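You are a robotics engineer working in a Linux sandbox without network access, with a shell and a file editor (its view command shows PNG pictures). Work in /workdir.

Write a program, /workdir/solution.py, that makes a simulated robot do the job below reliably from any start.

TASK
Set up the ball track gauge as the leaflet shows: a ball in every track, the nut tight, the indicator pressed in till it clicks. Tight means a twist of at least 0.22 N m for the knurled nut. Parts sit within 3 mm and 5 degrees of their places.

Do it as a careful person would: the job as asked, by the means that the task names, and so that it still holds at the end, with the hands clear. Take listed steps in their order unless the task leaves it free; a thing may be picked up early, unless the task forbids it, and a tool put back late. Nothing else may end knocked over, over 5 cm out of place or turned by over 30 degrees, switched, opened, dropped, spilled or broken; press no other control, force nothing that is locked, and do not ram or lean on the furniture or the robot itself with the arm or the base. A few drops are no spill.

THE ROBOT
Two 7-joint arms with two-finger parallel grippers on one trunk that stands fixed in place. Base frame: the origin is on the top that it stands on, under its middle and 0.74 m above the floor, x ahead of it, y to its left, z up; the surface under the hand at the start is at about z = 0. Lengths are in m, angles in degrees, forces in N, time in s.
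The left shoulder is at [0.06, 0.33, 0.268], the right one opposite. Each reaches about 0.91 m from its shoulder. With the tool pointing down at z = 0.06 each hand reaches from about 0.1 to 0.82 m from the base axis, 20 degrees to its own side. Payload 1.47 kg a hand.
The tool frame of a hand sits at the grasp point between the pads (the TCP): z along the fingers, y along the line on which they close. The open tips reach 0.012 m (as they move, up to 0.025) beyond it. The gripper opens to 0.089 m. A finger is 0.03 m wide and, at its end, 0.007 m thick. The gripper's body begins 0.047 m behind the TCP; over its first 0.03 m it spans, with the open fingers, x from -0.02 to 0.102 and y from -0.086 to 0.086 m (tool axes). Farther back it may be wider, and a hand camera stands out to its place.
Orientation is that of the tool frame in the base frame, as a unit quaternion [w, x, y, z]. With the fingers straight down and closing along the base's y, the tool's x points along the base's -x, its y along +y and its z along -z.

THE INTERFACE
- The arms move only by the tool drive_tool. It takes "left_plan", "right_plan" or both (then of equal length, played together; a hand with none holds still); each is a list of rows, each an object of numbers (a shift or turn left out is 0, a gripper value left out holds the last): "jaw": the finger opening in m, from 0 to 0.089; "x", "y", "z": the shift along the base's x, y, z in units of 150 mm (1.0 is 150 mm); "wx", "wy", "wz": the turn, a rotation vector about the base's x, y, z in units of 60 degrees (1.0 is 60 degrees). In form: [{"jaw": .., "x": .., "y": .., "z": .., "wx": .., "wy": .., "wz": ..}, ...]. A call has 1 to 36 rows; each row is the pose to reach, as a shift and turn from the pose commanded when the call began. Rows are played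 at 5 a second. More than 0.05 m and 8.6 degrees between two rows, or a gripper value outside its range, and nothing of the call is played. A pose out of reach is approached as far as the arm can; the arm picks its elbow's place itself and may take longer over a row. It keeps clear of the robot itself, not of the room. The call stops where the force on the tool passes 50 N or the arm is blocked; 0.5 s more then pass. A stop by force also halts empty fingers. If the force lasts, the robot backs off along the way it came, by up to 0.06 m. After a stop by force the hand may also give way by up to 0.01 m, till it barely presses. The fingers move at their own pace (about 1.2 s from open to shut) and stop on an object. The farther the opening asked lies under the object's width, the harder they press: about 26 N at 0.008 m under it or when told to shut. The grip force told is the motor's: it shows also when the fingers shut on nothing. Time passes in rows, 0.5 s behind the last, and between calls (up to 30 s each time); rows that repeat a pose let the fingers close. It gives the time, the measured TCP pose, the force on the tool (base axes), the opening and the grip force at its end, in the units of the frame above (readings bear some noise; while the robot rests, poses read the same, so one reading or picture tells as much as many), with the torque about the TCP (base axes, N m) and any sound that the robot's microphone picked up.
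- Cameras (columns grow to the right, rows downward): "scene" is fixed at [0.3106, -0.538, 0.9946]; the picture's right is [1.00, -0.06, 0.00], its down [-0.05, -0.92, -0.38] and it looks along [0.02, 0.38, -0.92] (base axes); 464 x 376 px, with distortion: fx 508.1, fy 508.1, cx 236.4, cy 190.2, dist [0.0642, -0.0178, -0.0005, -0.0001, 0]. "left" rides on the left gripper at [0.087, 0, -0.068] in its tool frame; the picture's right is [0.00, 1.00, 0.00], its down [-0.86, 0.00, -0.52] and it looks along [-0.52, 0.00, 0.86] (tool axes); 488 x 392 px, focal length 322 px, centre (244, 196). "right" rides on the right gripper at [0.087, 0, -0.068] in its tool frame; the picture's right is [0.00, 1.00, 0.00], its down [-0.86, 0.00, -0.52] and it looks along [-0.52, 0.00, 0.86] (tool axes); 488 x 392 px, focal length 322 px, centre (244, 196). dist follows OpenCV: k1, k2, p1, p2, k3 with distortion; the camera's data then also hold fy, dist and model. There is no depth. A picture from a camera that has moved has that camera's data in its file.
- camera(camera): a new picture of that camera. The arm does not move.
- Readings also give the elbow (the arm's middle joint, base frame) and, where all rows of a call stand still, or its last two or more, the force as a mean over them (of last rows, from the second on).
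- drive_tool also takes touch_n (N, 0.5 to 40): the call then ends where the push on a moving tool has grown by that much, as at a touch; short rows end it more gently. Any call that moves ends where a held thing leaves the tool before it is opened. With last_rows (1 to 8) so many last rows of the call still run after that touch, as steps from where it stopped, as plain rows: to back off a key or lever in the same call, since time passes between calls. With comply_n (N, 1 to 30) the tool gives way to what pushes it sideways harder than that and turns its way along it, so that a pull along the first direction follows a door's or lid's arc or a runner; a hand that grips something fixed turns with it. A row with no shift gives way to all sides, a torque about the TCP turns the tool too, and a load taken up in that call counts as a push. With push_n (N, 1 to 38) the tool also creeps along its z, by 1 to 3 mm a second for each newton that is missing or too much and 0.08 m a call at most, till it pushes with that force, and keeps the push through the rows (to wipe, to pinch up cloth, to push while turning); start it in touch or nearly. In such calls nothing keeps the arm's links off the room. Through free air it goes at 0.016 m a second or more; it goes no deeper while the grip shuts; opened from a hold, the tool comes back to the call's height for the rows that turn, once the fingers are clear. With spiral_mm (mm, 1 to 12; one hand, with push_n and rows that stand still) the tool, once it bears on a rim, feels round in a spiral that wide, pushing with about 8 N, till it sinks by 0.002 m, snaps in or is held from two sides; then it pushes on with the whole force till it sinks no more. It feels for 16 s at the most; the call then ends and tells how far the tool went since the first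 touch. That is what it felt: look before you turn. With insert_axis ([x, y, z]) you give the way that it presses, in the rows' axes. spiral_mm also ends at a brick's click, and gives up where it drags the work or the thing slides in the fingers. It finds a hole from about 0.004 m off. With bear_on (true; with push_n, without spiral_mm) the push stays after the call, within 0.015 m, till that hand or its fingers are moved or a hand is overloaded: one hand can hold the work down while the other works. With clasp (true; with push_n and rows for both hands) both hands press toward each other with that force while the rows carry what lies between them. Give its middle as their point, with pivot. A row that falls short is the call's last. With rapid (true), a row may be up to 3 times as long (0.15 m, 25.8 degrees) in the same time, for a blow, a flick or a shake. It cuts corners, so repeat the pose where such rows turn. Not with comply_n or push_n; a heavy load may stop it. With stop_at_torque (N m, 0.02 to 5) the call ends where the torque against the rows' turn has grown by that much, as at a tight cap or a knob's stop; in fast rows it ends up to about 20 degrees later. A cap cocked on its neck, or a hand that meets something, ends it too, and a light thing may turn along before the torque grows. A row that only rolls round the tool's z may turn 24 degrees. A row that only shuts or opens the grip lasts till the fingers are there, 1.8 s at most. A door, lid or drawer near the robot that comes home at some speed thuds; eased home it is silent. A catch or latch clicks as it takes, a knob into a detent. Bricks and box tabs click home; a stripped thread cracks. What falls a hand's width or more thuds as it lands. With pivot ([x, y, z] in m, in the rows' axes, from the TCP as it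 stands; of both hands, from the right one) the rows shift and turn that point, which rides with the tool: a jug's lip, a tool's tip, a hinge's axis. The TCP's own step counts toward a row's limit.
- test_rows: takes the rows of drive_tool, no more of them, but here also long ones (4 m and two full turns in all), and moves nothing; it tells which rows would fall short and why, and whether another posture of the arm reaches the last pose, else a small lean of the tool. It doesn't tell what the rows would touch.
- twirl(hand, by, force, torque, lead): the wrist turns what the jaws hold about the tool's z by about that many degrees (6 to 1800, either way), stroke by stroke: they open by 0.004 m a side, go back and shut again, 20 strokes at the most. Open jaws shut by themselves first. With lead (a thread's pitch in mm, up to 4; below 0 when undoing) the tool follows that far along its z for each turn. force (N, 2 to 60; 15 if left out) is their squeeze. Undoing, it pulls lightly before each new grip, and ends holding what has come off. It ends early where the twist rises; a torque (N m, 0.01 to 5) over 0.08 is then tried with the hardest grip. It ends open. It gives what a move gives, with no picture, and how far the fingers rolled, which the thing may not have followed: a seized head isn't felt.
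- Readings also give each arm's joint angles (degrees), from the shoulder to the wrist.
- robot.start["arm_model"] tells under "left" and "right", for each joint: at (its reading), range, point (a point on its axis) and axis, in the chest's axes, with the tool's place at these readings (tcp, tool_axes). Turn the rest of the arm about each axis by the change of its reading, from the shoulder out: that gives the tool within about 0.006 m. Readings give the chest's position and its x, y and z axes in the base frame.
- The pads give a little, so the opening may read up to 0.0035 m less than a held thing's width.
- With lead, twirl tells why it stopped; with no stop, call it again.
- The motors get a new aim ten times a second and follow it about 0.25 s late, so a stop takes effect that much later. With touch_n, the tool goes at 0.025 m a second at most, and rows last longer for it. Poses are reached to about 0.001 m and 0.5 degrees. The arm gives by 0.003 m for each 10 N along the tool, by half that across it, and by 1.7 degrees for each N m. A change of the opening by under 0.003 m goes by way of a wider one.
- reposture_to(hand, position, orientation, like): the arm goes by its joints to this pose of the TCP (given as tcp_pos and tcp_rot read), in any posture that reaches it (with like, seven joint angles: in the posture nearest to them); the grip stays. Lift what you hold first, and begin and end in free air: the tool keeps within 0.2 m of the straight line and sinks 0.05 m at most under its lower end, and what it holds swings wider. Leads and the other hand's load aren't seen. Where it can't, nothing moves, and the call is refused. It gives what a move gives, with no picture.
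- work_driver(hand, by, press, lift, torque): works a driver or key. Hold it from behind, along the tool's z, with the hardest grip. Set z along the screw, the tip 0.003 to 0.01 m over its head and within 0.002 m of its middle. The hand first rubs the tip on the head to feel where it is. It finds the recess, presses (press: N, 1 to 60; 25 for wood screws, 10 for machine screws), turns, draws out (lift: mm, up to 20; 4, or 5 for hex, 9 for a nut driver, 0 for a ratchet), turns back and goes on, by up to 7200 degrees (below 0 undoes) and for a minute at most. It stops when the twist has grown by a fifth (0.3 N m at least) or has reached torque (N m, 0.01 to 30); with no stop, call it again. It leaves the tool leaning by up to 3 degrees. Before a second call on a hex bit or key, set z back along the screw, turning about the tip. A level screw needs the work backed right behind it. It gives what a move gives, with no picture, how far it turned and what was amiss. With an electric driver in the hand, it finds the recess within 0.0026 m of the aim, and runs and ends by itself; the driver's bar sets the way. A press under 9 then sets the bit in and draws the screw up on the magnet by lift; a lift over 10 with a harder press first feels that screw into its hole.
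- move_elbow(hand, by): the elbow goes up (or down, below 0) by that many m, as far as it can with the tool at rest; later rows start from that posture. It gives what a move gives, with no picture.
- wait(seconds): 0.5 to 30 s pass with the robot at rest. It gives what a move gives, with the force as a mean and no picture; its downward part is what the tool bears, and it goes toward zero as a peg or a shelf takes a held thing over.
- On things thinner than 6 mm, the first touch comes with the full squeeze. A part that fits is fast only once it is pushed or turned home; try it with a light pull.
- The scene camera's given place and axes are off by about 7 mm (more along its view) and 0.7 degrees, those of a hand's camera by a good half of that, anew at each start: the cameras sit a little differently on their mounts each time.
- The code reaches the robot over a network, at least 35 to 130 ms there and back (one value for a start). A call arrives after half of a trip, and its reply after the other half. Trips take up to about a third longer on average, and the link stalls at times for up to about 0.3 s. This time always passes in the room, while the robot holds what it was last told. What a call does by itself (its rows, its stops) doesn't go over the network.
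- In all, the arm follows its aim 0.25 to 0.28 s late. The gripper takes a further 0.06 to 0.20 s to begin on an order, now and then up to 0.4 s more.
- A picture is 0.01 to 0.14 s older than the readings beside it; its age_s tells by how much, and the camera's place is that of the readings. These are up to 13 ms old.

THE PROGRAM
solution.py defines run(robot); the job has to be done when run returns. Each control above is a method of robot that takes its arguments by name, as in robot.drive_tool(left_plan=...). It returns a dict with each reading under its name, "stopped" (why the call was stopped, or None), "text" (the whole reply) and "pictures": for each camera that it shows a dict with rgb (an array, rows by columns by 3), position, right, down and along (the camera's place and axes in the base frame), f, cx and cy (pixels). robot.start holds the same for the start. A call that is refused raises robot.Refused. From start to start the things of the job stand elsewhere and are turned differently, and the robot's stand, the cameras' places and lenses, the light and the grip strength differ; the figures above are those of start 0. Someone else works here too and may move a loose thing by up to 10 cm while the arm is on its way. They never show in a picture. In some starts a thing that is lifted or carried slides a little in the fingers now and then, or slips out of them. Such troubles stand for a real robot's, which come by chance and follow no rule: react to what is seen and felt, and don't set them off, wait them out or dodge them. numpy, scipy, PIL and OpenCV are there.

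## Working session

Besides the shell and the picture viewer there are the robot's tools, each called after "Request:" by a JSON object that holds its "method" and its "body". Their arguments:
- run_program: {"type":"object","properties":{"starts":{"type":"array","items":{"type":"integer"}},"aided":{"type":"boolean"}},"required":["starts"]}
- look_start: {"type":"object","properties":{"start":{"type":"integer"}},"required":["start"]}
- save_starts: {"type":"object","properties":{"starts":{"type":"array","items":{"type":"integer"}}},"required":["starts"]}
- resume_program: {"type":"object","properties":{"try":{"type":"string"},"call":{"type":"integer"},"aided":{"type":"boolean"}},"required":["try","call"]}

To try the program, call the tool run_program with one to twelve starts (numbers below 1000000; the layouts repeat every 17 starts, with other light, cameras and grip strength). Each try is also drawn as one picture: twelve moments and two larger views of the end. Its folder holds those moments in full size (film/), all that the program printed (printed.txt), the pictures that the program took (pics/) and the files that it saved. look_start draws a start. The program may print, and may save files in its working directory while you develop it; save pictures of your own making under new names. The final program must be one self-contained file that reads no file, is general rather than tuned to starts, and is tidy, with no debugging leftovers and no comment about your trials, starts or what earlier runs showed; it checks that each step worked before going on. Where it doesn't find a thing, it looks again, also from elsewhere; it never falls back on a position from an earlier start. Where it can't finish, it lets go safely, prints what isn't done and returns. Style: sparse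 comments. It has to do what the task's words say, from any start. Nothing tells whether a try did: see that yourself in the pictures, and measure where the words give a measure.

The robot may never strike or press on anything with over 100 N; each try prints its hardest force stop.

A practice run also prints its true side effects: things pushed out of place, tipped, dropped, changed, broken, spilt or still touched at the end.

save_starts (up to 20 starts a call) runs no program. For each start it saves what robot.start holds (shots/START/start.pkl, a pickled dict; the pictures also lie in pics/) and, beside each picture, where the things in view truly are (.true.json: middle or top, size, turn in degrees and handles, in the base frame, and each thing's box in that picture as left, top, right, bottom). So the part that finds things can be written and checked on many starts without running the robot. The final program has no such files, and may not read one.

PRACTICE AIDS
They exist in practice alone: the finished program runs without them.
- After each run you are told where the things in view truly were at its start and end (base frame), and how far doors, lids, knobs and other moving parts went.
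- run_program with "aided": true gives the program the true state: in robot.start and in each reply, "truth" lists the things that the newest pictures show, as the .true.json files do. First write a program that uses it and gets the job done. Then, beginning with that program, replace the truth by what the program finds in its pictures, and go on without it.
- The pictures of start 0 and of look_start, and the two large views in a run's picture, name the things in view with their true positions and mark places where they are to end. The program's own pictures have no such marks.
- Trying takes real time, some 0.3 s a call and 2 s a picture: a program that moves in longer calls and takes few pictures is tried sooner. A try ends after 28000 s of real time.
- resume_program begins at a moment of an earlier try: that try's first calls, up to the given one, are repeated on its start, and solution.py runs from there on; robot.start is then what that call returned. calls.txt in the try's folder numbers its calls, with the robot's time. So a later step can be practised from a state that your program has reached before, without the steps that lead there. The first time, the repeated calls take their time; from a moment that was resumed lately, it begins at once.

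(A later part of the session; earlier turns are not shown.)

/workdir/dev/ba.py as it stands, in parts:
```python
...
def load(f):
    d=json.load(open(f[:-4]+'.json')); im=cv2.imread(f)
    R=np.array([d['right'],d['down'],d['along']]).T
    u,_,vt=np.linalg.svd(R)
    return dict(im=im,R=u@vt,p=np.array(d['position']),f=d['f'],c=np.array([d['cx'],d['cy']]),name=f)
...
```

View /workdir/view/a.png

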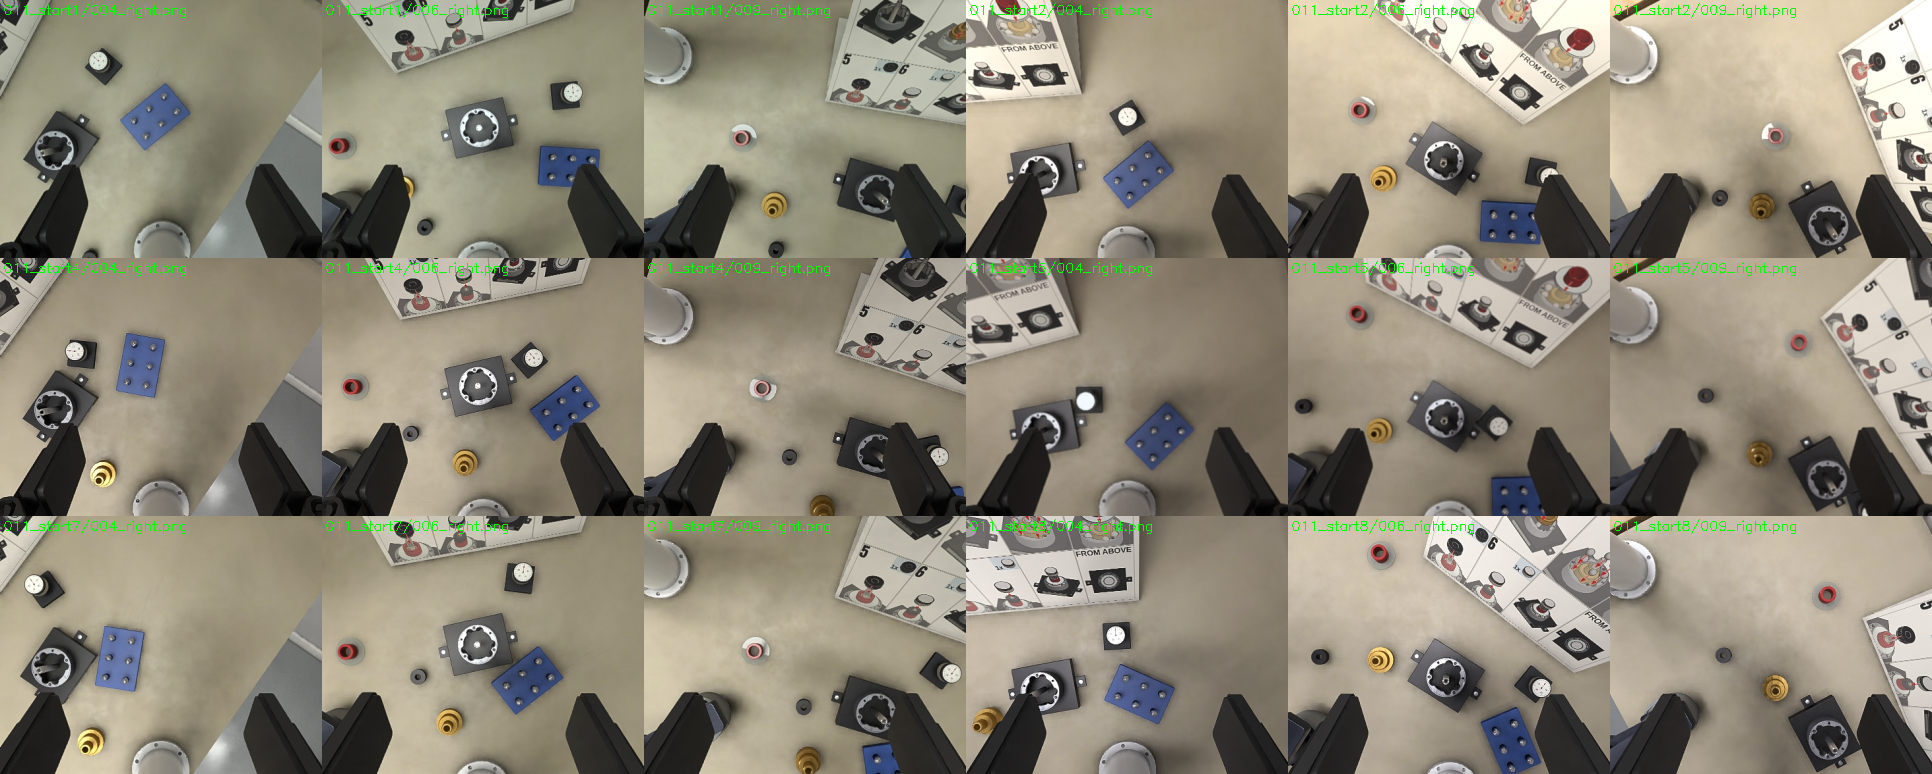

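```bash
cd /workdir/dev; cat > m4.py <<'EOF'
import pickle, numpy as np, glob, cv2
from scipy.spatial.transform import Rotation as Rot
out=[];ax=[]
for s in range(17):
    d=pickle.load(open(f'../shots/{s}/start.pkl','rb')); p=d['pictures']['right']
    Rc=np.array([p['right'],p['down'],p['along']]).T
    R=Rot.from_quat(np.roll(d['right_tcp_rot'],-1)).as_matrix()
    out.append(R.T@(p['position']-np.array(d['right_tcp_pos']))); ax.append(R.T@Rc)
print(np.mean(out,0),np.std(out,0)); print(np.round(np.mean(ax,0),5))
for r in ('011_start1','011_start2','011_start5','008_start0'):
    for f in sorted(glob.glob(f'../runs/{r}/pics/*right.png'))[:7]:
        im=cv2.imread(f)[:250,:,::-1].reshape(-1,3).astype(float)+1
        ch=np.median(im/im.mean(1,keepdims=True),0); print(r,np.round(ch,3),np.median(im.mean(1)).round(), end=' | ')
    print()
EOF
python3 m4.py
```

```text
[ 8.64214370e-02 -3.52941176e-05 -6.78336273e-02] [0.00051996 0.0007364  0.00016732]
[[-6.0000e-05 -8.5584e-01 -5.1723e-01]
 [ 1.0000e+00 -1.4000e-04  1.4000e-04]
 [-1.8000e-04 -5.1723e-01  8.5584e-01]]
011_start1 [1.07  1.05  0.878] 116.0 | 011_start1 [1.065 1.049 0.884] 133.0 | 011_start1 [1.06  1.047 0.892] 142.0 | 011_start1 [1.056 1.045 0.899] 146.0 | 
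011_start2 [1.1   1.022 0.876] 151.0 | 011_start2 [1.103 1.023 0.873] 149.0 | 011_start2 [1.097 1.02  0.882] 191.0 | 011_start2 [1.097 1.021 0.882] 196.0 | 
011_start5 [1.1   1.013 0.883] 125.0 | 011_start5 [1.101 1.015 0.882] 123.0 | 011_start5 [1.09  1.013 0.895] 147.0 | 011_start5 [1.09  1.014 0.895] 160.0 | 
008_start0 [1.107 1.005 0.887] 127.0 | 008_start0 [1.107 1.005 0.889] 112.0 | 008_start0 [1.102 1.005 0.893] 147.0 | 008_start0 [1.104 1.004 0.891] 126.0 | 008_start0 [1.105 1.    0.891] 97.0 | 008_start0 [1.104 1.004 0.891] 127.0 | 008_start0 [1.03  0.979 0.992] 96.0 | 
```

```bash
cd /workdir && ls -la . dev runs shots view | head -150
```

```text
.:
total 40
drwxr-xr-x  8 agent agent 4096 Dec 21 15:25 .
drwxr-xr-x 22 root  root  4096 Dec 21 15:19 ..
drwxr-xr-x  2 agent agent 4096 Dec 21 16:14 dev
drwxr-xr-x  2 agent agent 4096 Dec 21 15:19 pics
drwxr-xr-x 20 agent agent 4096 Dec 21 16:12 runs
drwxr-xr-x 19 agent agent 4096 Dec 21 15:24 shots
-rw-r--r--  1 agent agent 6449 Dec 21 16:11 solution.py
drwxr-xr-x  3 agent agent 4096 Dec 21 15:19 start0
drwxr-xr-x  2 agent agent 4096 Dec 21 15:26 view

dev:
total 84
drwxr-xr-x 2 agent agent 4096 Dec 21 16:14 .
drwxr-xr-x 8 agent agent 4096 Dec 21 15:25 ..
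-rw-r--r-- 1 agent agent 2382 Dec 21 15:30 ba.py
-rw-r--r-- 1 agent agent 6022 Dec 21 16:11 core.py
-rw-r--r-- 1 agent agent  682 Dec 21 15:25 e1.py
-rw-r--r-- 1 agent agent 1222 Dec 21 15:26 e2.py
-rw-r--r-- 1 agent agent 1742 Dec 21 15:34 e3.py
-rw-r--r-- 1 agent agent 2051 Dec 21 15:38 e4.py
-rw-r--r-- 1 agent agent 2610 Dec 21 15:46 e5.py
-rw-r--r-- 1 agent agent 1009 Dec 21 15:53 e6.py
-rw-r--r-- 1 agent agent  358 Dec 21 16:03 e7.py
-rw-r--r-- 1 agent agent  427 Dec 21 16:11 e8.py
-rw-r--r-- 1 agent agent 2570 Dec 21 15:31 geo.py
-rw-r--r-- 1 agent agent 3074 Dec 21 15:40 lib0.py
-rw-r--r-- 1 agent agent 1448 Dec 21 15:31 m1.py
-rw-r--r-- 1 agent agent  978 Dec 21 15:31 m2.py
-rw-r--r-- 1 agent agent 1395 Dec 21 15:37 m3.py
-rw-r--r-- 1 agent agent  806 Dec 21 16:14 m4.py
-rw-r--r-- 1 agent agent  602 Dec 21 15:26 mont.py

runs:
total 80
drwxr-xr-x 20 agent agent 4096 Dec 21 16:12 .
drwxr-xr-x  8 agent agent 4096 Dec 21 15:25 ..
drwxr-xr-x  4 agent agent 4096 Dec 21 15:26 002_start0
drwxr-xr-x  4 agent agent 4096 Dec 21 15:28 003_start0
drwxr-xr-x  4 agent agent 4096 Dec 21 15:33 004_start0
drwxr-xr-x  4 agent agent 4096 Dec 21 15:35 005_start0
drwxr-xr-x  4 agent agent 4096 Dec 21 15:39 006_start13
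drwxr-xr-x  4 agent agent 4096 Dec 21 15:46 007_start0
drwxr-xr-x  4 agent agent 4096 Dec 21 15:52 008_start0
drwxr-xr-x  4 agent agent 4096 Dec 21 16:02 009_start0
drwxr-xr-x  4 agent agent 4096 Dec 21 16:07 010_start0
drwxr-xr-x  4 agent agent 4096 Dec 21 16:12 011_start1
drwxr-xr-x  4 agent agent 4096 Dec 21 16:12 011_start2
drwxr-xr-x  4 agent agent 4096 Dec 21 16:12 011_start3
drwxr-xr-x  4 agent agent 4096 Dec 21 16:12 011_start4
drwxr-xr-x  4 agent agent 4096 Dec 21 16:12 011_start5
drwxr-xr-x  4 agent agent 4096 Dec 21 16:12 011_start6
drwxr-xr-x  4 agent agent 4096 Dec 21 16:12 011_start7
drwxr-xr-x  4 agent agent 4096 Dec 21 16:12 011_start8
drwxr-xr-x  4 agent agent 4096 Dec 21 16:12 011_start9

shots:
total 76
drwxr-xr-x 19 agent agent 4096 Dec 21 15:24 .
drwxr-xr-x  8 agent agent 4096 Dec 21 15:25 ..
drwxr-xr-x  3 agent agent 4096 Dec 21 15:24 0
drwxr-xr-x  3 agent agent 4096 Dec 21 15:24 1
drwxr-xr-x  3 agent agent 4096 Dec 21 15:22 10
drwxr-xr-x  3 agent agent 4096 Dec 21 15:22 11
drwxr-xr-x  3 agent agent 4096 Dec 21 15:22 12
drwxr-xr-x  3 agent agent 4096 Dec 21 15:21 13
drwxr-xr-x  3 agent agent 4096 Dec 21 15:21 14
drwxr-xr-x  3 agent agent 4096 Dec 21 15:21 15
drwxr-xr-x  3 agent agent 4096 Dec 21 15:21 16
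drwxr-xr-x  3 agent agent 4096 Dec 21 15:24 2
drwxr-xr-x  3 agent agent 4096 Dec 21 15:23 3
drwxr-xr-x  3 agent agent 4096 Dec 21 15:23 4
drwxr-xr-x  3 agent agent 4096 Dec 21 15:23 5
drwxr-xr-x  3 agent agent 4096 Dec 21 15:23 6
drwxr-xr-x  3 agent agent 4096 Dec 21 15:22 7
drwxr-xr-x  3 agent agent 4096 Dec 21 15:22 8
drwxr-xr-x  3 agent agent 4096 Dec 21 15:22 9

view:
total 9072
drwxr-xr-x 2 agent agent    4096 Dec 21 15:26 .
drwxr-xr-x 8 agent agent    4096 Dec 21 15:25 ..
-rw-r--r-- 1 agent agent 2000227 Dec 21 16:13 a.png
-rw-r--r-- 1 agent agent 1397575 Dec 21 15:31 b.png
-rw-r--r-- 1 agent agent 1818824 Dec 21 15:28 c.png
-rw-r--r-- 1 agent agent 2164333 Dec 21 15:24 scenes0.png
-rw-r--r-- 1 agent agent 1885696 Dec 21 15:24 scenes1.png
```

```bash
cd /workdir && cat dev/core.py && cat dev/e8.py && cat dev/geo.py && cat dev/mont.py
```

```text
"""Sets up the ball track gauge: cone, six balls, cover, knurled nut, indicator."""
import cv2
import numpy as np
from scipy.ndimage import map_coordinates
from scipy.optimize import least_squares
from scipy.spatial.transform import Rotation

UP = np.array([0.0, 0.0, 1.0])
CAMERA_AT = np.array([0.087, 0.0, -0.068])
CAMERA_AXES = np.array([[0.0, -0.8561, -0.5168], [1.0, 0.0, 0.0], [0.0, -0.5168, 0.8561]])


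class Trouble(Exception):
    pass


def norm(v):
    return float(np.linalg.norm(v))


def turn(vector):
    return Rotation.from_rotvec(vector, degrees=True).as_matrix()


def turn_of(matrix):
    return Rotation.from_matrix(matrix).as_rotvec(degrees=True)


def spoke(angle):
    return np.array([np.cos(np.radians(angle)), np.sin(np.radians(angle)), 0.0])


def bearing(v):
    return float(np.degrees(np.arctan2(v[1], v[0])))


def at_height(p, z):
    return np.array([p[0], p[1], z])


def upright(yaw, pitch=0.0):
    """Tool axes with the fingers down and the camera facing along yaw; pitch swings the fingers that way."""
    return turn(UP * yaw) @ turn([0.0, 180.0 - pitch, 0.0])


def swing(a, b):
    """The shortest turn from direction a to direction b."""
    axis = np.cross(a, b)
    return axis * np.degrees(np.arctan2(norm(axis), a @ b)) / max(norm(axis), 1e-9)


def tip_reach(opening):
    """How far the finger tips stand beyond the TCP; the fingers ride on 55 mm links."""
    return np.sqrt(0.055 ** 2 - (opening / 2 - 0.0085) ** 2) - 0.030


class Arm:
    """One arm, moved in absolute poses."""

    def __init__(self, robot, side):
        self.robot, self.side, self.reply = robot, side, robot.start
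        self.base = at_height(np.add(robot.start["chest position"], robot.start["arm_model"][side]["point"][0]), 0.0)
        self.heard = ""
        self.sync()

    def read(self, name):
        return np.array(self.reply[f"{self.side}_{name}"], float)

    @property
    def pos(self):
        return self.read("tcp_pos")

    @property
    def rot(self):
        return Rotation.from_quat(np.roll(self.read("tcp_rot"), -1)).as_matrix()

    @property
    def opening(self):
        return float(self.read("gripper_width"))

    def sync(self):
        self.p, self.R = self.pos, self.rot

    def take(self, reply):
        self.reply = reply
        self.heard += " ".join(line for line in reply["text"].splitlines() if line.startswith("heard"))

    def heading(self, p):
        return bearing(p - self.base)

    def polar(self, p, R):
        """Heading, radius, height, wrist roll and lean: a straight line in these keeps off the arm's foot and stops."""
        heading, lean = self.heading(p), swing(-UP, R[:, 2])
        roll = (bearing(-(turn(-lean) @ R)[:, 0]) - heading) % 360
        return np.r_[heading, norm((p - self.base)[:2]), p[2], roll, (turn(-UP * heading) @ lean)[:2]]

    def pose(self, q):
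        lean = turn(UP * q[0]) @ np.r_[q[4:], 0.0]
        return self.base + q[1] * spoke(q[0]) + q[2] * UP, turn(lean) @ upright(q[0] + q[3])

    def path(self, goals, step=0.04, start=None):
        poses, here = [], start or (self.p, self.R)
        for goal in goals:
            a, b = self.polar(*here), self.polar(*goal)
            d = np.abs(b - a)
            length = norm([np.radians(d[0]) * max(a[1], b[1]), d[1], d[2]])
            count = int(np.ceil(max(length / step, (abs((b - a)[[0, 3]].sum()) + norm(d[4:]) + 0.6 * d[0]) / 7.5, 1)))
            for t in np.arange(1, count + 1) / count:
                p, R = self.pose(a + (b - a) * t)
                poses.append((here[0] + (goal[0] - here[0]) * t if length < 0.12 else p, R))
            here = goal
        return poses

    def rows(self, poses, jaw=None):
        names = ("x", "y", "z", "wx", "wy", "wz")
        rows = [dict(zip(names, np.r_[(p - self.p) / 0.15, turn_of(R @ self.R.T) / 60].tolist())) for p, R in poses]
        return {f"{self.side}_plan": rows if jaw is None else [dict(row, jaw=float(jaw)) for row in rows]}

    def play(self, poses, jaw=None, **options):
        """True if the hand got to the last pose."""
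        while poses:
            count = 1
            while count < min(len(poses), 36) and norm(turn_of(poses[count][1] @ self.R.T)) < 170:
                count += 1
            self.take(self.robot.drive_tool(**self.rows(poses[:count], jaw), **options))
            (self.p, self.R), poses = poses[count - 1], poses[count:]
            short = self.reply["stopped"] or "out of reach" in self.reply["text"]
            if short or "push_n" in options or norm(self.pos - self.p) > 0.012:
                self.sync()
            if short:
                return False
        return True

    def move(self, p=None, R=None, step=0.04, rest=1, **options):
        goal = (self.p if p is None else np.array(p, float), self.R if R is None else R)
        return self.play(self.path([goal], step) + [goal] * rest, **options)

    def settle(self, within=0.0007, tries=5):
        """Works off the joints' dead band by the pose readings."""
        p, R = self.p, self.R
        for _ in range(tries):
            miss, twist = p - self.pos, turn_of(R @ self.rot.T)
            if norm(miss * [1, 1, 0.7]) < within and norm(twist) < 0.6:
                break
            if not self.play([(p + 0.7 * miss, turn(0.7 * twist * (norm(twist) > 0.3)) @ R)]):
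                return False
            self.p, self.R = p, R
        return True

    def grip(self, opening):
        self.play([(self.p, self.R)], jaw=opening)
        if abs(self.opening - opening) > 0.002:
            self.play([(self.p, self.R)] * 2, jaw=opening)
        return self.opening

    def reaches(self, goals):
        poses = self.path(goals)
        poses = poses[::-1][::-(-len(poses) // 36)][::-1]
        return "short" not in self.robot.test_rows(**self.rows(poses))["text"]

    def aim_camera(self, target, distance, roll=180.0, pitch=-31.1):
        R = upright(self.heading(target) + roll, pitch)
        return target - R @ (CAMERA_AXES[:, 2] * distance + CAMERA_AT), R

def run(robot):
    L, A = Arm(robot, 'left'), Arm(robot, 'right')
    print(L.reply['left_tcp_rot'], A.reply['right_tcp_rot'])
    print(L.move(L.base + 0.2 * spoke(-45) + 0.70 * UP, upright(0)), L.read('joint angles'), L.read('elbow'))
    for q in ((0.33, -0.38), (0.33, -0.16), (0.26, 0.04)):
        print(A.move(*A.aim_camera(at_height(q, 0), 0.48), rest=2), A.read('joint angles'))
        robot.camera(camera='right')
import glob, json, cv2, numpy as np
from scipy.spatial.transform import Rotation as Rot
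from scipy.optimize import least_squares
from scipy.ndimage import map_coordinates
CAL0=np.array([-1.69e-3,-0.75e-3,-5.6e-3,*np.radians([0.128,0.075,-0.137])])
class V:
    def __init__(s,f,cal=CAL0):
        d=json.load(open(f[:-4]+'.json')); s.im=cv2.imread(f)
        R=np.array([d['right'],d['down'],d['along']]).T
        u,_,vt=np.linalg.svd(R); R=u@vt
        s.R=R@Rot.from_rotvec(cal[3:]).as_matrix(); s.p=np.array(d['position'])+R@cal[:3]
        s.f=d['f']; s.c=np.array([d['cx'],d['cy']])-0.5; s.name=f
    def proj(s,P):
        q=(np.atleast_2d(P)-s.p)@s.R
        return q[:,:2]/q[:,2:]*s.f+s.c
    def ray(s,uv):
        return s.R@np.r_[(np.array(uv)-s.c)/s.f,1]
    def on(s,uv,z):
        d=s.ray(uv); return s.p+d*(z-s.p[2])/d[2]
    def ortho(s,c,z,half,res,yaw=0):
        g=np.arange(-half,half,res)+res/2; X,Y=np.meshgrid(g,-g); a=np.radians(yaw)
        P=np.c_[c[0]+X.ravel()*np.cos(a)-Y.ravel()*np.sin(a),c[1]+X.ravel()*np.sin(a)+Y.ravel()*np.cos(a),np.full(X.size,z)]
        uv=s.proj(P).astype(np.float32).reshape(*X.shape,2)
        return cv2.remap(s.im,uv[...,0],uv[...,1],cv2.INTER_CUBIC)
    def side(s,c,halfw,z0,z1,res):
        d=np.array(c[:2])-s.p[:2]; d/=np.linalg.norm(d); t=np.array([d[1],-d[0]])
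        X,Z=np.meshgrid(np.arange(-halfw,halfw,res)+res/2,np.arange(z1,z0,-res)-res/2)
        P=np.c_[c[0]+X.ravel()*t[0],c[1]+X.ravel()*t[1],Z.ravel()]
        uv=s.proj(P).astype(np.float32).reshape(*X.shape,2)
        return cv2.remap(s.im,uv[...,0],uv[...,1],cv2.INTER_CUBIC)
def tri(obs):
    A=0;b=0
    for v,uv in obs:
        d=v.ray(uv); d/=np.linalg.norm(d); M=np.eye(3)-np.outer(d,d); A=A+M; b=b+M@v.p
    P=np.linalg.solve(A,b); return P,[np.round(v.proj(P)[0]-uv,1).tolist() for v,uv in obs]
def circ(c,r,z,n=90):
    a=np.linspace(0,2*np.pi,n,endpoint=False); return np.c_[c[0]+r*np.cos(a),c[1]+r*np.sin(a),np.full(n,z)]
def crop(v,c,half,pts=(),size=500,gamma=0.7):
    uv=v.proj(c)[0]; h=half*v.f/np.linalg.norm(c-v.p); k=size/(2*h)
    M=np.array([[-k,0,size/2+k*uv[0]],[0,-k,size/2+k*uv[1]]])
    im=cv2.warpAffine((255*(v.im/255.)**gamma).astype(np.uint8),M,(size,size),flags=cv2.INTER_CUBIC)
    for P in pts:
        for q in v.proj(P)@M[:,:2].T+M[:,2]: cv2.circle(im,(int(q[0]*16),int(q[1]*16)),14,(0,255,0),-1,cv2.LINE_AA,4)
    return im
def grid(ims,cols):
    ims=list(ims)
    while len(ims)%cols: ims.append(np.zeros_like(ims[0]))
    return np.vstack([np.hstack(ims[i:i+cols]) for i in range(0,len(ims),cols)])
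import sys, cv2, numpy as np
# usage: mont.py out scale cols rot files...
out, sc, cols, rot = sys.argv[1], float(sys.argv[2]), int(sys.argv[3]), int(sys.argv[4])
ims=[]
for f in sys.argv[5:]:
    im=cv2.imread(f)
    if rot: im=cv2.rotate(im,cv2.ROTATE_180)
    im=cv2.resize(im,(int(488*sc),int(392*sc)),interpolation=cv2.INTER_CUBIC if sc>1 else cv2.INTER_AREA)
    cv2.putText(im,'/'.join(f.split('/')[-3::2]),(3,14),0,0.45,(0,255,0),1)
    ims.append(im)
while len(ims)%cols: ims.append(np.zeros_like(ims[0]))
cv2.imwrite(out,np.vstack([np.hstack(ims[i:i+cols]) for i in range(0,len(ims),cols)]))
```

```bash
cd /workdir && cat dev/e5.py dev/e6.py dev/lib0.py && cat shots/0/pics/000_scene.true.json | head -c 5000; ls shots/0/pics; ls runs/008_start0/pics | head -80
```

```text
def run(robot):
    L = Arm(robot, 'left'); A = Arm(robot, 'right')
    L.move(L.p + [0, 0, 0.1]); L.move([0.28, 0.11, 0.72], down(0))
    G = np.array([0.3233, -0.1543, 0]); Z = np.array([0, 0, 1.0])
    A.move([0.33, -0.25, 0.3], down(130))
    def see(name, xy):
        r = robot.camera(camera='right'); T = r['truth']; T = T['things'] if isinstance(T, dict) else T
        c = [np.array(t['centre'][:2]) + [-0.0002, -0.0008] for t in T if t['name'] == name]
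        return min(c, key=lambda c: np.linalg.norm(c - xy)) if c else xy
    def pick(name, xy, z, yaw, opening):
        R = down(yaw); xy = np.array(xy)
        for k in range(3):
            A.move([*xy, 0.15], R, jaw=opening)
            A.move([*xy, z + 0.03], R); precise(A, [*xy, z], R, 0.0008)
            q = see(name, xy)
            if np.linalg.norm(q - xy) < 0.003: break
            print('moved', name, xy, q); A.move([*xy, 0.15]); xy = q
        A.shift(jaw=0.0); A.say('shut')
        A.move([*xy, 0.16], step=0.02, hold=3); A.say('lifted'); A.pic()
    pick('gauge cone', (0.2127, -0.0233), 0.057, 150, 0.05)
    print(precise(A, G + Z * 0.152, down(150))); A.pic()
    A.shift(hold=2, push_n=10, spiral_mm=4); A.sync(); A.say('spiral'); A.pic()
    A.shift(hold=4, push_n=10); A.sync(); A.say('push')
    A.shift(jaw=0.04); A.say('open'); A.move(G + Z * 0.15); A.pic()
    balls = [(0.373, -0.365), (0.411, -0.383), (0.449, -0.401), (0.39, -0.327), (0.428, -0.345), (0.466, -0.362)]
    for b, a in zip(balls, (69, 111, 189, 231, 309, 351)):
        a = a - 45; yaw = 100 + (a - 100) % 180
        pick('steel ball', np.array(b) + [-0.0002, -0.0012], 0.0463, 160, 0.03)
        T = G + 0.028 * np.array([np.cos(np.radians(a)), np.sin(np.radians(a)), 0])
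        A.move(T + Z * 0.125, down(yaw)); precise(A, T + Z * 0.085, down(yaw), 0.001); print(precise(A, T + Z * 0.0745, down(yaw), 0.0008)); A.say('low')
        A.shift(jaw=0.02); A.say('open'); A.move(T + Z * 0.15); A.pic()
    p, R = A.look_at(G + Z * 0.044, 0.22, 150, -31); A.move(p, R); A.pic()
    p, R = A.look_at(G + Z * 0.044, 0.22, 150, -15); A.move(p, R); A.pic()
    A.move(G + Z * 0.16, down(180))
    pick('ball cover', (0.2213, 0.1197), 0.030, 180, 0.06)
    print(precise(A, G + Z * 0.125, down(180))); A.pic()
    A.shift(hold=2, push_n=10, spiral_mm=4); A.sync(); A.say('spiral'); A.pic()
    A.shift(jaw=0.05); A.say('open'); A.move(G + Z * 0.16); A.pic()
    pick('knurled nut', (0.076, -0.0405), 0.0295, 150, 0.055)
    print(precise(A, G + Z * 0.122, down(150))); A.pic()
    A.shift(hold=2, push_n=8, spiral_mm=3); A.sync(); A.say('spiral'); A.pic()
def run(robot):
    A = Arm(robot, 'right')
    G = np.array([0.3233, -0.1543, 0]); Z = np.array([0, 0, 1.0])
    A.say('start'); print(A.last['right_joint angles'])
    for k in range(4):
        A.last = robot.twirl(hand='right', by=720, force=15, torque=0.3, lead=1.75); A.sync(); A.say('twirl'); print(A.last['right_joint angles'], A.last['right_tcp_rot']); A.pic()
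        print({k: v for k, v in A.last.items() if not k.startswith(('left_', 'right_', 'chest', 'text', 'pic', 'truth'))})
        if A.last['stopped']: break
    A.move(G + Z * 0.16, down(150), jaw=0.06); A.pic()
    R = down(150); xy = (0.4519, -0.181)
    A.move([*xy, 0.15], R); A.pic(); A.move([*xy, 0.08]); print(precise(A, [*xy, 0.0557], R)); A.pic()
    A.shift(jaw=0.0); A.say('shut')
    A.move([*xy, 0.09], step=0.005); A.say('lifted'); A.pic()
    A.move([*xy, 0.15]); A.pic()
    A.move(G + Z * 0.15); print(precise(A, G + Z * 0.134, R)); A.pic()
    A.shift(hold=2, push_n=6, spiral_mm=3); A.sync(); A.say('spiral'); A.pic()
import numpy as np, cv2, pickle
from scipy.spatial.transform import Rotation as Rot

def q2R(q): return Rot.from_quat([q[1], q[2], q[3], q[0]]).as_matrix()
def R2q(R):
    x, y, z, w = Rot.from_matrix(R).as_quat(); return [float(w), float(x), float(y), float(z)]
def down(yaw, pitch=0.0):
    return Rot.from_euler('z', yaw, degrees=True).as_matrix() @ Rot.from_euler('y', 180 - pitch, degrees=True).as_matrix()
CAM = np.array([0.087, 0, -0.068]); ALONG = np.array([-0.5168, 0, 0.8561])

class Arm:
    def __init__(s, robot, hand):
        s.r, s.h = robot, hand
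        s.last = robot.start
        s.sync()
    def sync(s): s.p, s.R = s.pos(), s.rot()
    def err(s): return np.round((s.pos() - s.p) * 1e3, 1), np.round(Rot.from_matrix(s.rot() @ s.R.T).as_rotvec(degrees=True), 2)
    def pos(s): return np.array(s.last[s.h + '_tcp_pos'])
    def rot(s): return q2R(s.last[s.h + '_tcp_rot'])
    def rows(s, d, w, step=0.04, astep=8.0, hold=0, jaw=None):
        n = max(1, int(np.ceil(max(np.linalg.norm(d) / step, np.linalg.norm(w) / astep))))
        rows = []
        for i in list(range(1, n + 1)) + [n] * hold:
            a = np.array(d) * i / n / 0.15; b = np.array(w) * i / n / 60
            row = dict(x=a[0], y=a[1], z=a[2], wx=b[0], wy=b[1], wz=b[2])
            if jaw is not None: row['jaw'] = jaw
            rows.append({k: float(v) for k, v in row.items()})
        return rows
    def shift(s, d=(0, 0, 0), w=(0, 0, 0), jaw=None, step=0.04, astep=8.0, hold=0, **kw):
        s.last = s.r.drive_tool(**{s.h + '_plan': s.rows(d, w, step, astep, hold, jaw)}, **kw)
        s.p = s.p + d; s.R = Rot.from_rotvec(w, degrees=True).as_matrix() @ s.R
        if s.last['stopped']: print('stopped:', s.last['stopped']); s.sync()
        return s.last
    def move(s, p=None, R=None, hold=2, **kw):
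        d = np.zeros(3) if p is None else np.array(p, float) - s.p
        w = np.zeros(3) if R is None else Rot.from_matrix(R @ s.R.T).as_rotvec(degrees=True)
        return s.shift(d, w, hold=hold, **kw)
    def exact(s, p, R, **kw):
        s.move(p, R, **kw)
        for _ in range(3):
            if np.linalg.norm(s.pos() - p) < 0.0003: break
            s.move(p, R, hold=1)
    def look_at(s, target, dist, yaw, pitch):
        R = down(yaw, pitch)
        p = np.array(target) - dist * (R @ ALONG) - R @ CAM
        return p, R
    def pic(s):
        return s.r.camera(camera=s.h)['pictures'][s.h]
    def say(s, tag=''):
        L = s.last; h = s.h
        std = ('clock', 'left_', 'right_', 'chest', 'left joints', 'right joints')
        extra = [l for l in L['text'].split('\n') if not l.startswith(std)]
        print(tag, 't', L['clock'], 'p', L[h + '_tcp_pos'], 'F', L[h + '_wrist_force'], 'M', L[h + '_moment'], 'w', L[h + '_gripper_width'], 'g', L[h + '_grip_force'], *extra)

def precise(A, p, R, tol=0.0005, n=5):
    p = np.array(p, float)
    A.move(p, R)
    for _ in range(n):
        e = p - A.pos()
        if np.linalg.norm(e[:2]) < tol and abs(e[2]) < 0.0008: break
        A.shift(e * 0.7)
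    return np.round((A.pos() - p) * 1e3, 1)
{"time_s": 0.0, "things": [{"name": "gauge cone", "centre": [0.213, -0.023, 0.023], "size": [0.056, 0.056, 0.046], "yaw": -111.0, "tilt": 0, "foot_top_z": [0.0, 0.046], "box": [158, 135, 184, 160]}, {"name": "steel ball", "centre": [0.373, -0.365, 0.025], "size": [0.014, 0.014, 0.014], "yaw": -115.0, "tilt": 0, "foot_top_z": [0.018, 0.032]}, {"name": "steel ball", "centre": [0.411, -0.383, 0.025], "size": [0.014, 0.014, 0.014], "yaw": -115.0, "tilt": 0, "foot_top_z": [0.018, 0.032]}, {"name": "steel ball", "centre": [0.449, -0.401, 0.025], "size": [0.014, 0.014, 0.014], "yaw": -115.0, "tilt": 0, "foot_top_z": [0.018, 0.032], "box": [294, 311, 302, 319]}, {"name": "steel ball", "centre": [0.39, -0.327, 0.025], "size": [0.014, 0.014, 0.014], "yaw": -115.0, "tilt": 0, "foot_top_z": [0.018, 0.032], "box": [261, 274, 267, 282]}, {"name": "steel ball", "centre": [0.428, -0.345, 0.025], "size": [0.014, 0.014, 0.014], "yaw": -115.0, "tilt": 0, "foot_top_z": [0.018, 0.032], "box": [281, 282, 288, 290]}, {"name": "steel ball", "centre": [0.466, -0.362, 0.025], "size": [0.014, 0.014, 0.014], "yaw": -115.0, "tilt": 0, "foot_top_z": [0.018, 0.032], "box": [301, 291, 308, 298]}, {"name": "ball cover", "centre": [0.221, 0.121, 0.011], "size": [0.062, 0.062, 0.021], "yaw": -133.0, "tilt": 0, "foot_top_z": [0.0, 0.021], "box": [161, 81, 187, 105]}, {"name": "knurled nut", "centre": [0.077, -0.04, 0.008], "size": [0.034, 0.032, 0.016], "yaw": -146.0, "tilt": 0, "foot_top_z": [0.0, 0.016], "box": [99, 149, 116, 166]}, {"name": "round indicator", "centre": [0.452, -0.18, 0.031], "size": [0.041, 0.041, 0.033], "yaw": -50.0, "tilt": 0, "foot_top_z": [0.014, 0.047], "box": [278, 193, 298, 214]}, {"name": "leaflet", "centre": [0.534, 0.002, 0.133], "size":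 [0.42, 0.193, 0.265], "yaw": -50.0, "tilt": 0, "foot_top_z": [0.0, 0.265], "box": [219, -6, 456, 223]}, {"name": "indicator stand", "centre": [0.452, -0.18, 0.013], "size": [0.06, 0.06, 0.026], "yaw": -50.0, "tilt": 0, "foot_top_z": [0.0, 0.026], "box": [267, 190, 307, 229]}, {"name": "ball stand", "centre": [0.419, -0.364, 0.01], "size": [0.132, 0.088, 0.019], "yaw": -25.0, "tilt": 0, "foot_top_z": [0.0, 0.019], "box": [254, 265, 319, 329]}]}000_left.json
000_left.png
000_left.true.json
000_right.json
000_right.png
000_right.true.json
000_scene.json
000_scene.png
000_scene.true.json
000_left.json
000_left.png
000_right.json
000_right.png
000_scene.json
000_scene.png
010_right.json
010_right.png
013_right.json
013_right.png
017_right.json
017_right.png
020_right.json
020_right.png
024_right.json
024_right.png
034_right.json
034_right.png
037_right.json
037_right.png
050_right.json
050_right.png
057_right.json
057_right.png
061_right.json
061_right.png
073_right.json
073_right.png
084_right.json
084_right.png
088_right.json
088_right.png
099_right.json
099_right.png
105_right.json
105_right.png
109_right.json
109_right.png
121_right.json
121_right.png
127_right.json
127_right.png
131_right.json
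131_right.png
143_right.json
143_right.png
151_right.json
151_right.png
155_right.json
155_right.png
168_right.json
168_right.png
170_right.json
170_right.png
172_right.json
172_right.png
183_right.json
183_right.png
187_right.json
187_right.png
191_right.json
191_right.png
194_right.json
194_right.png
197_right.json
197_right.png
202_right.json
202_right.png
206_right.json
206_right.png
213_right.json
213_right.png
216_right.json
216_right.png
```

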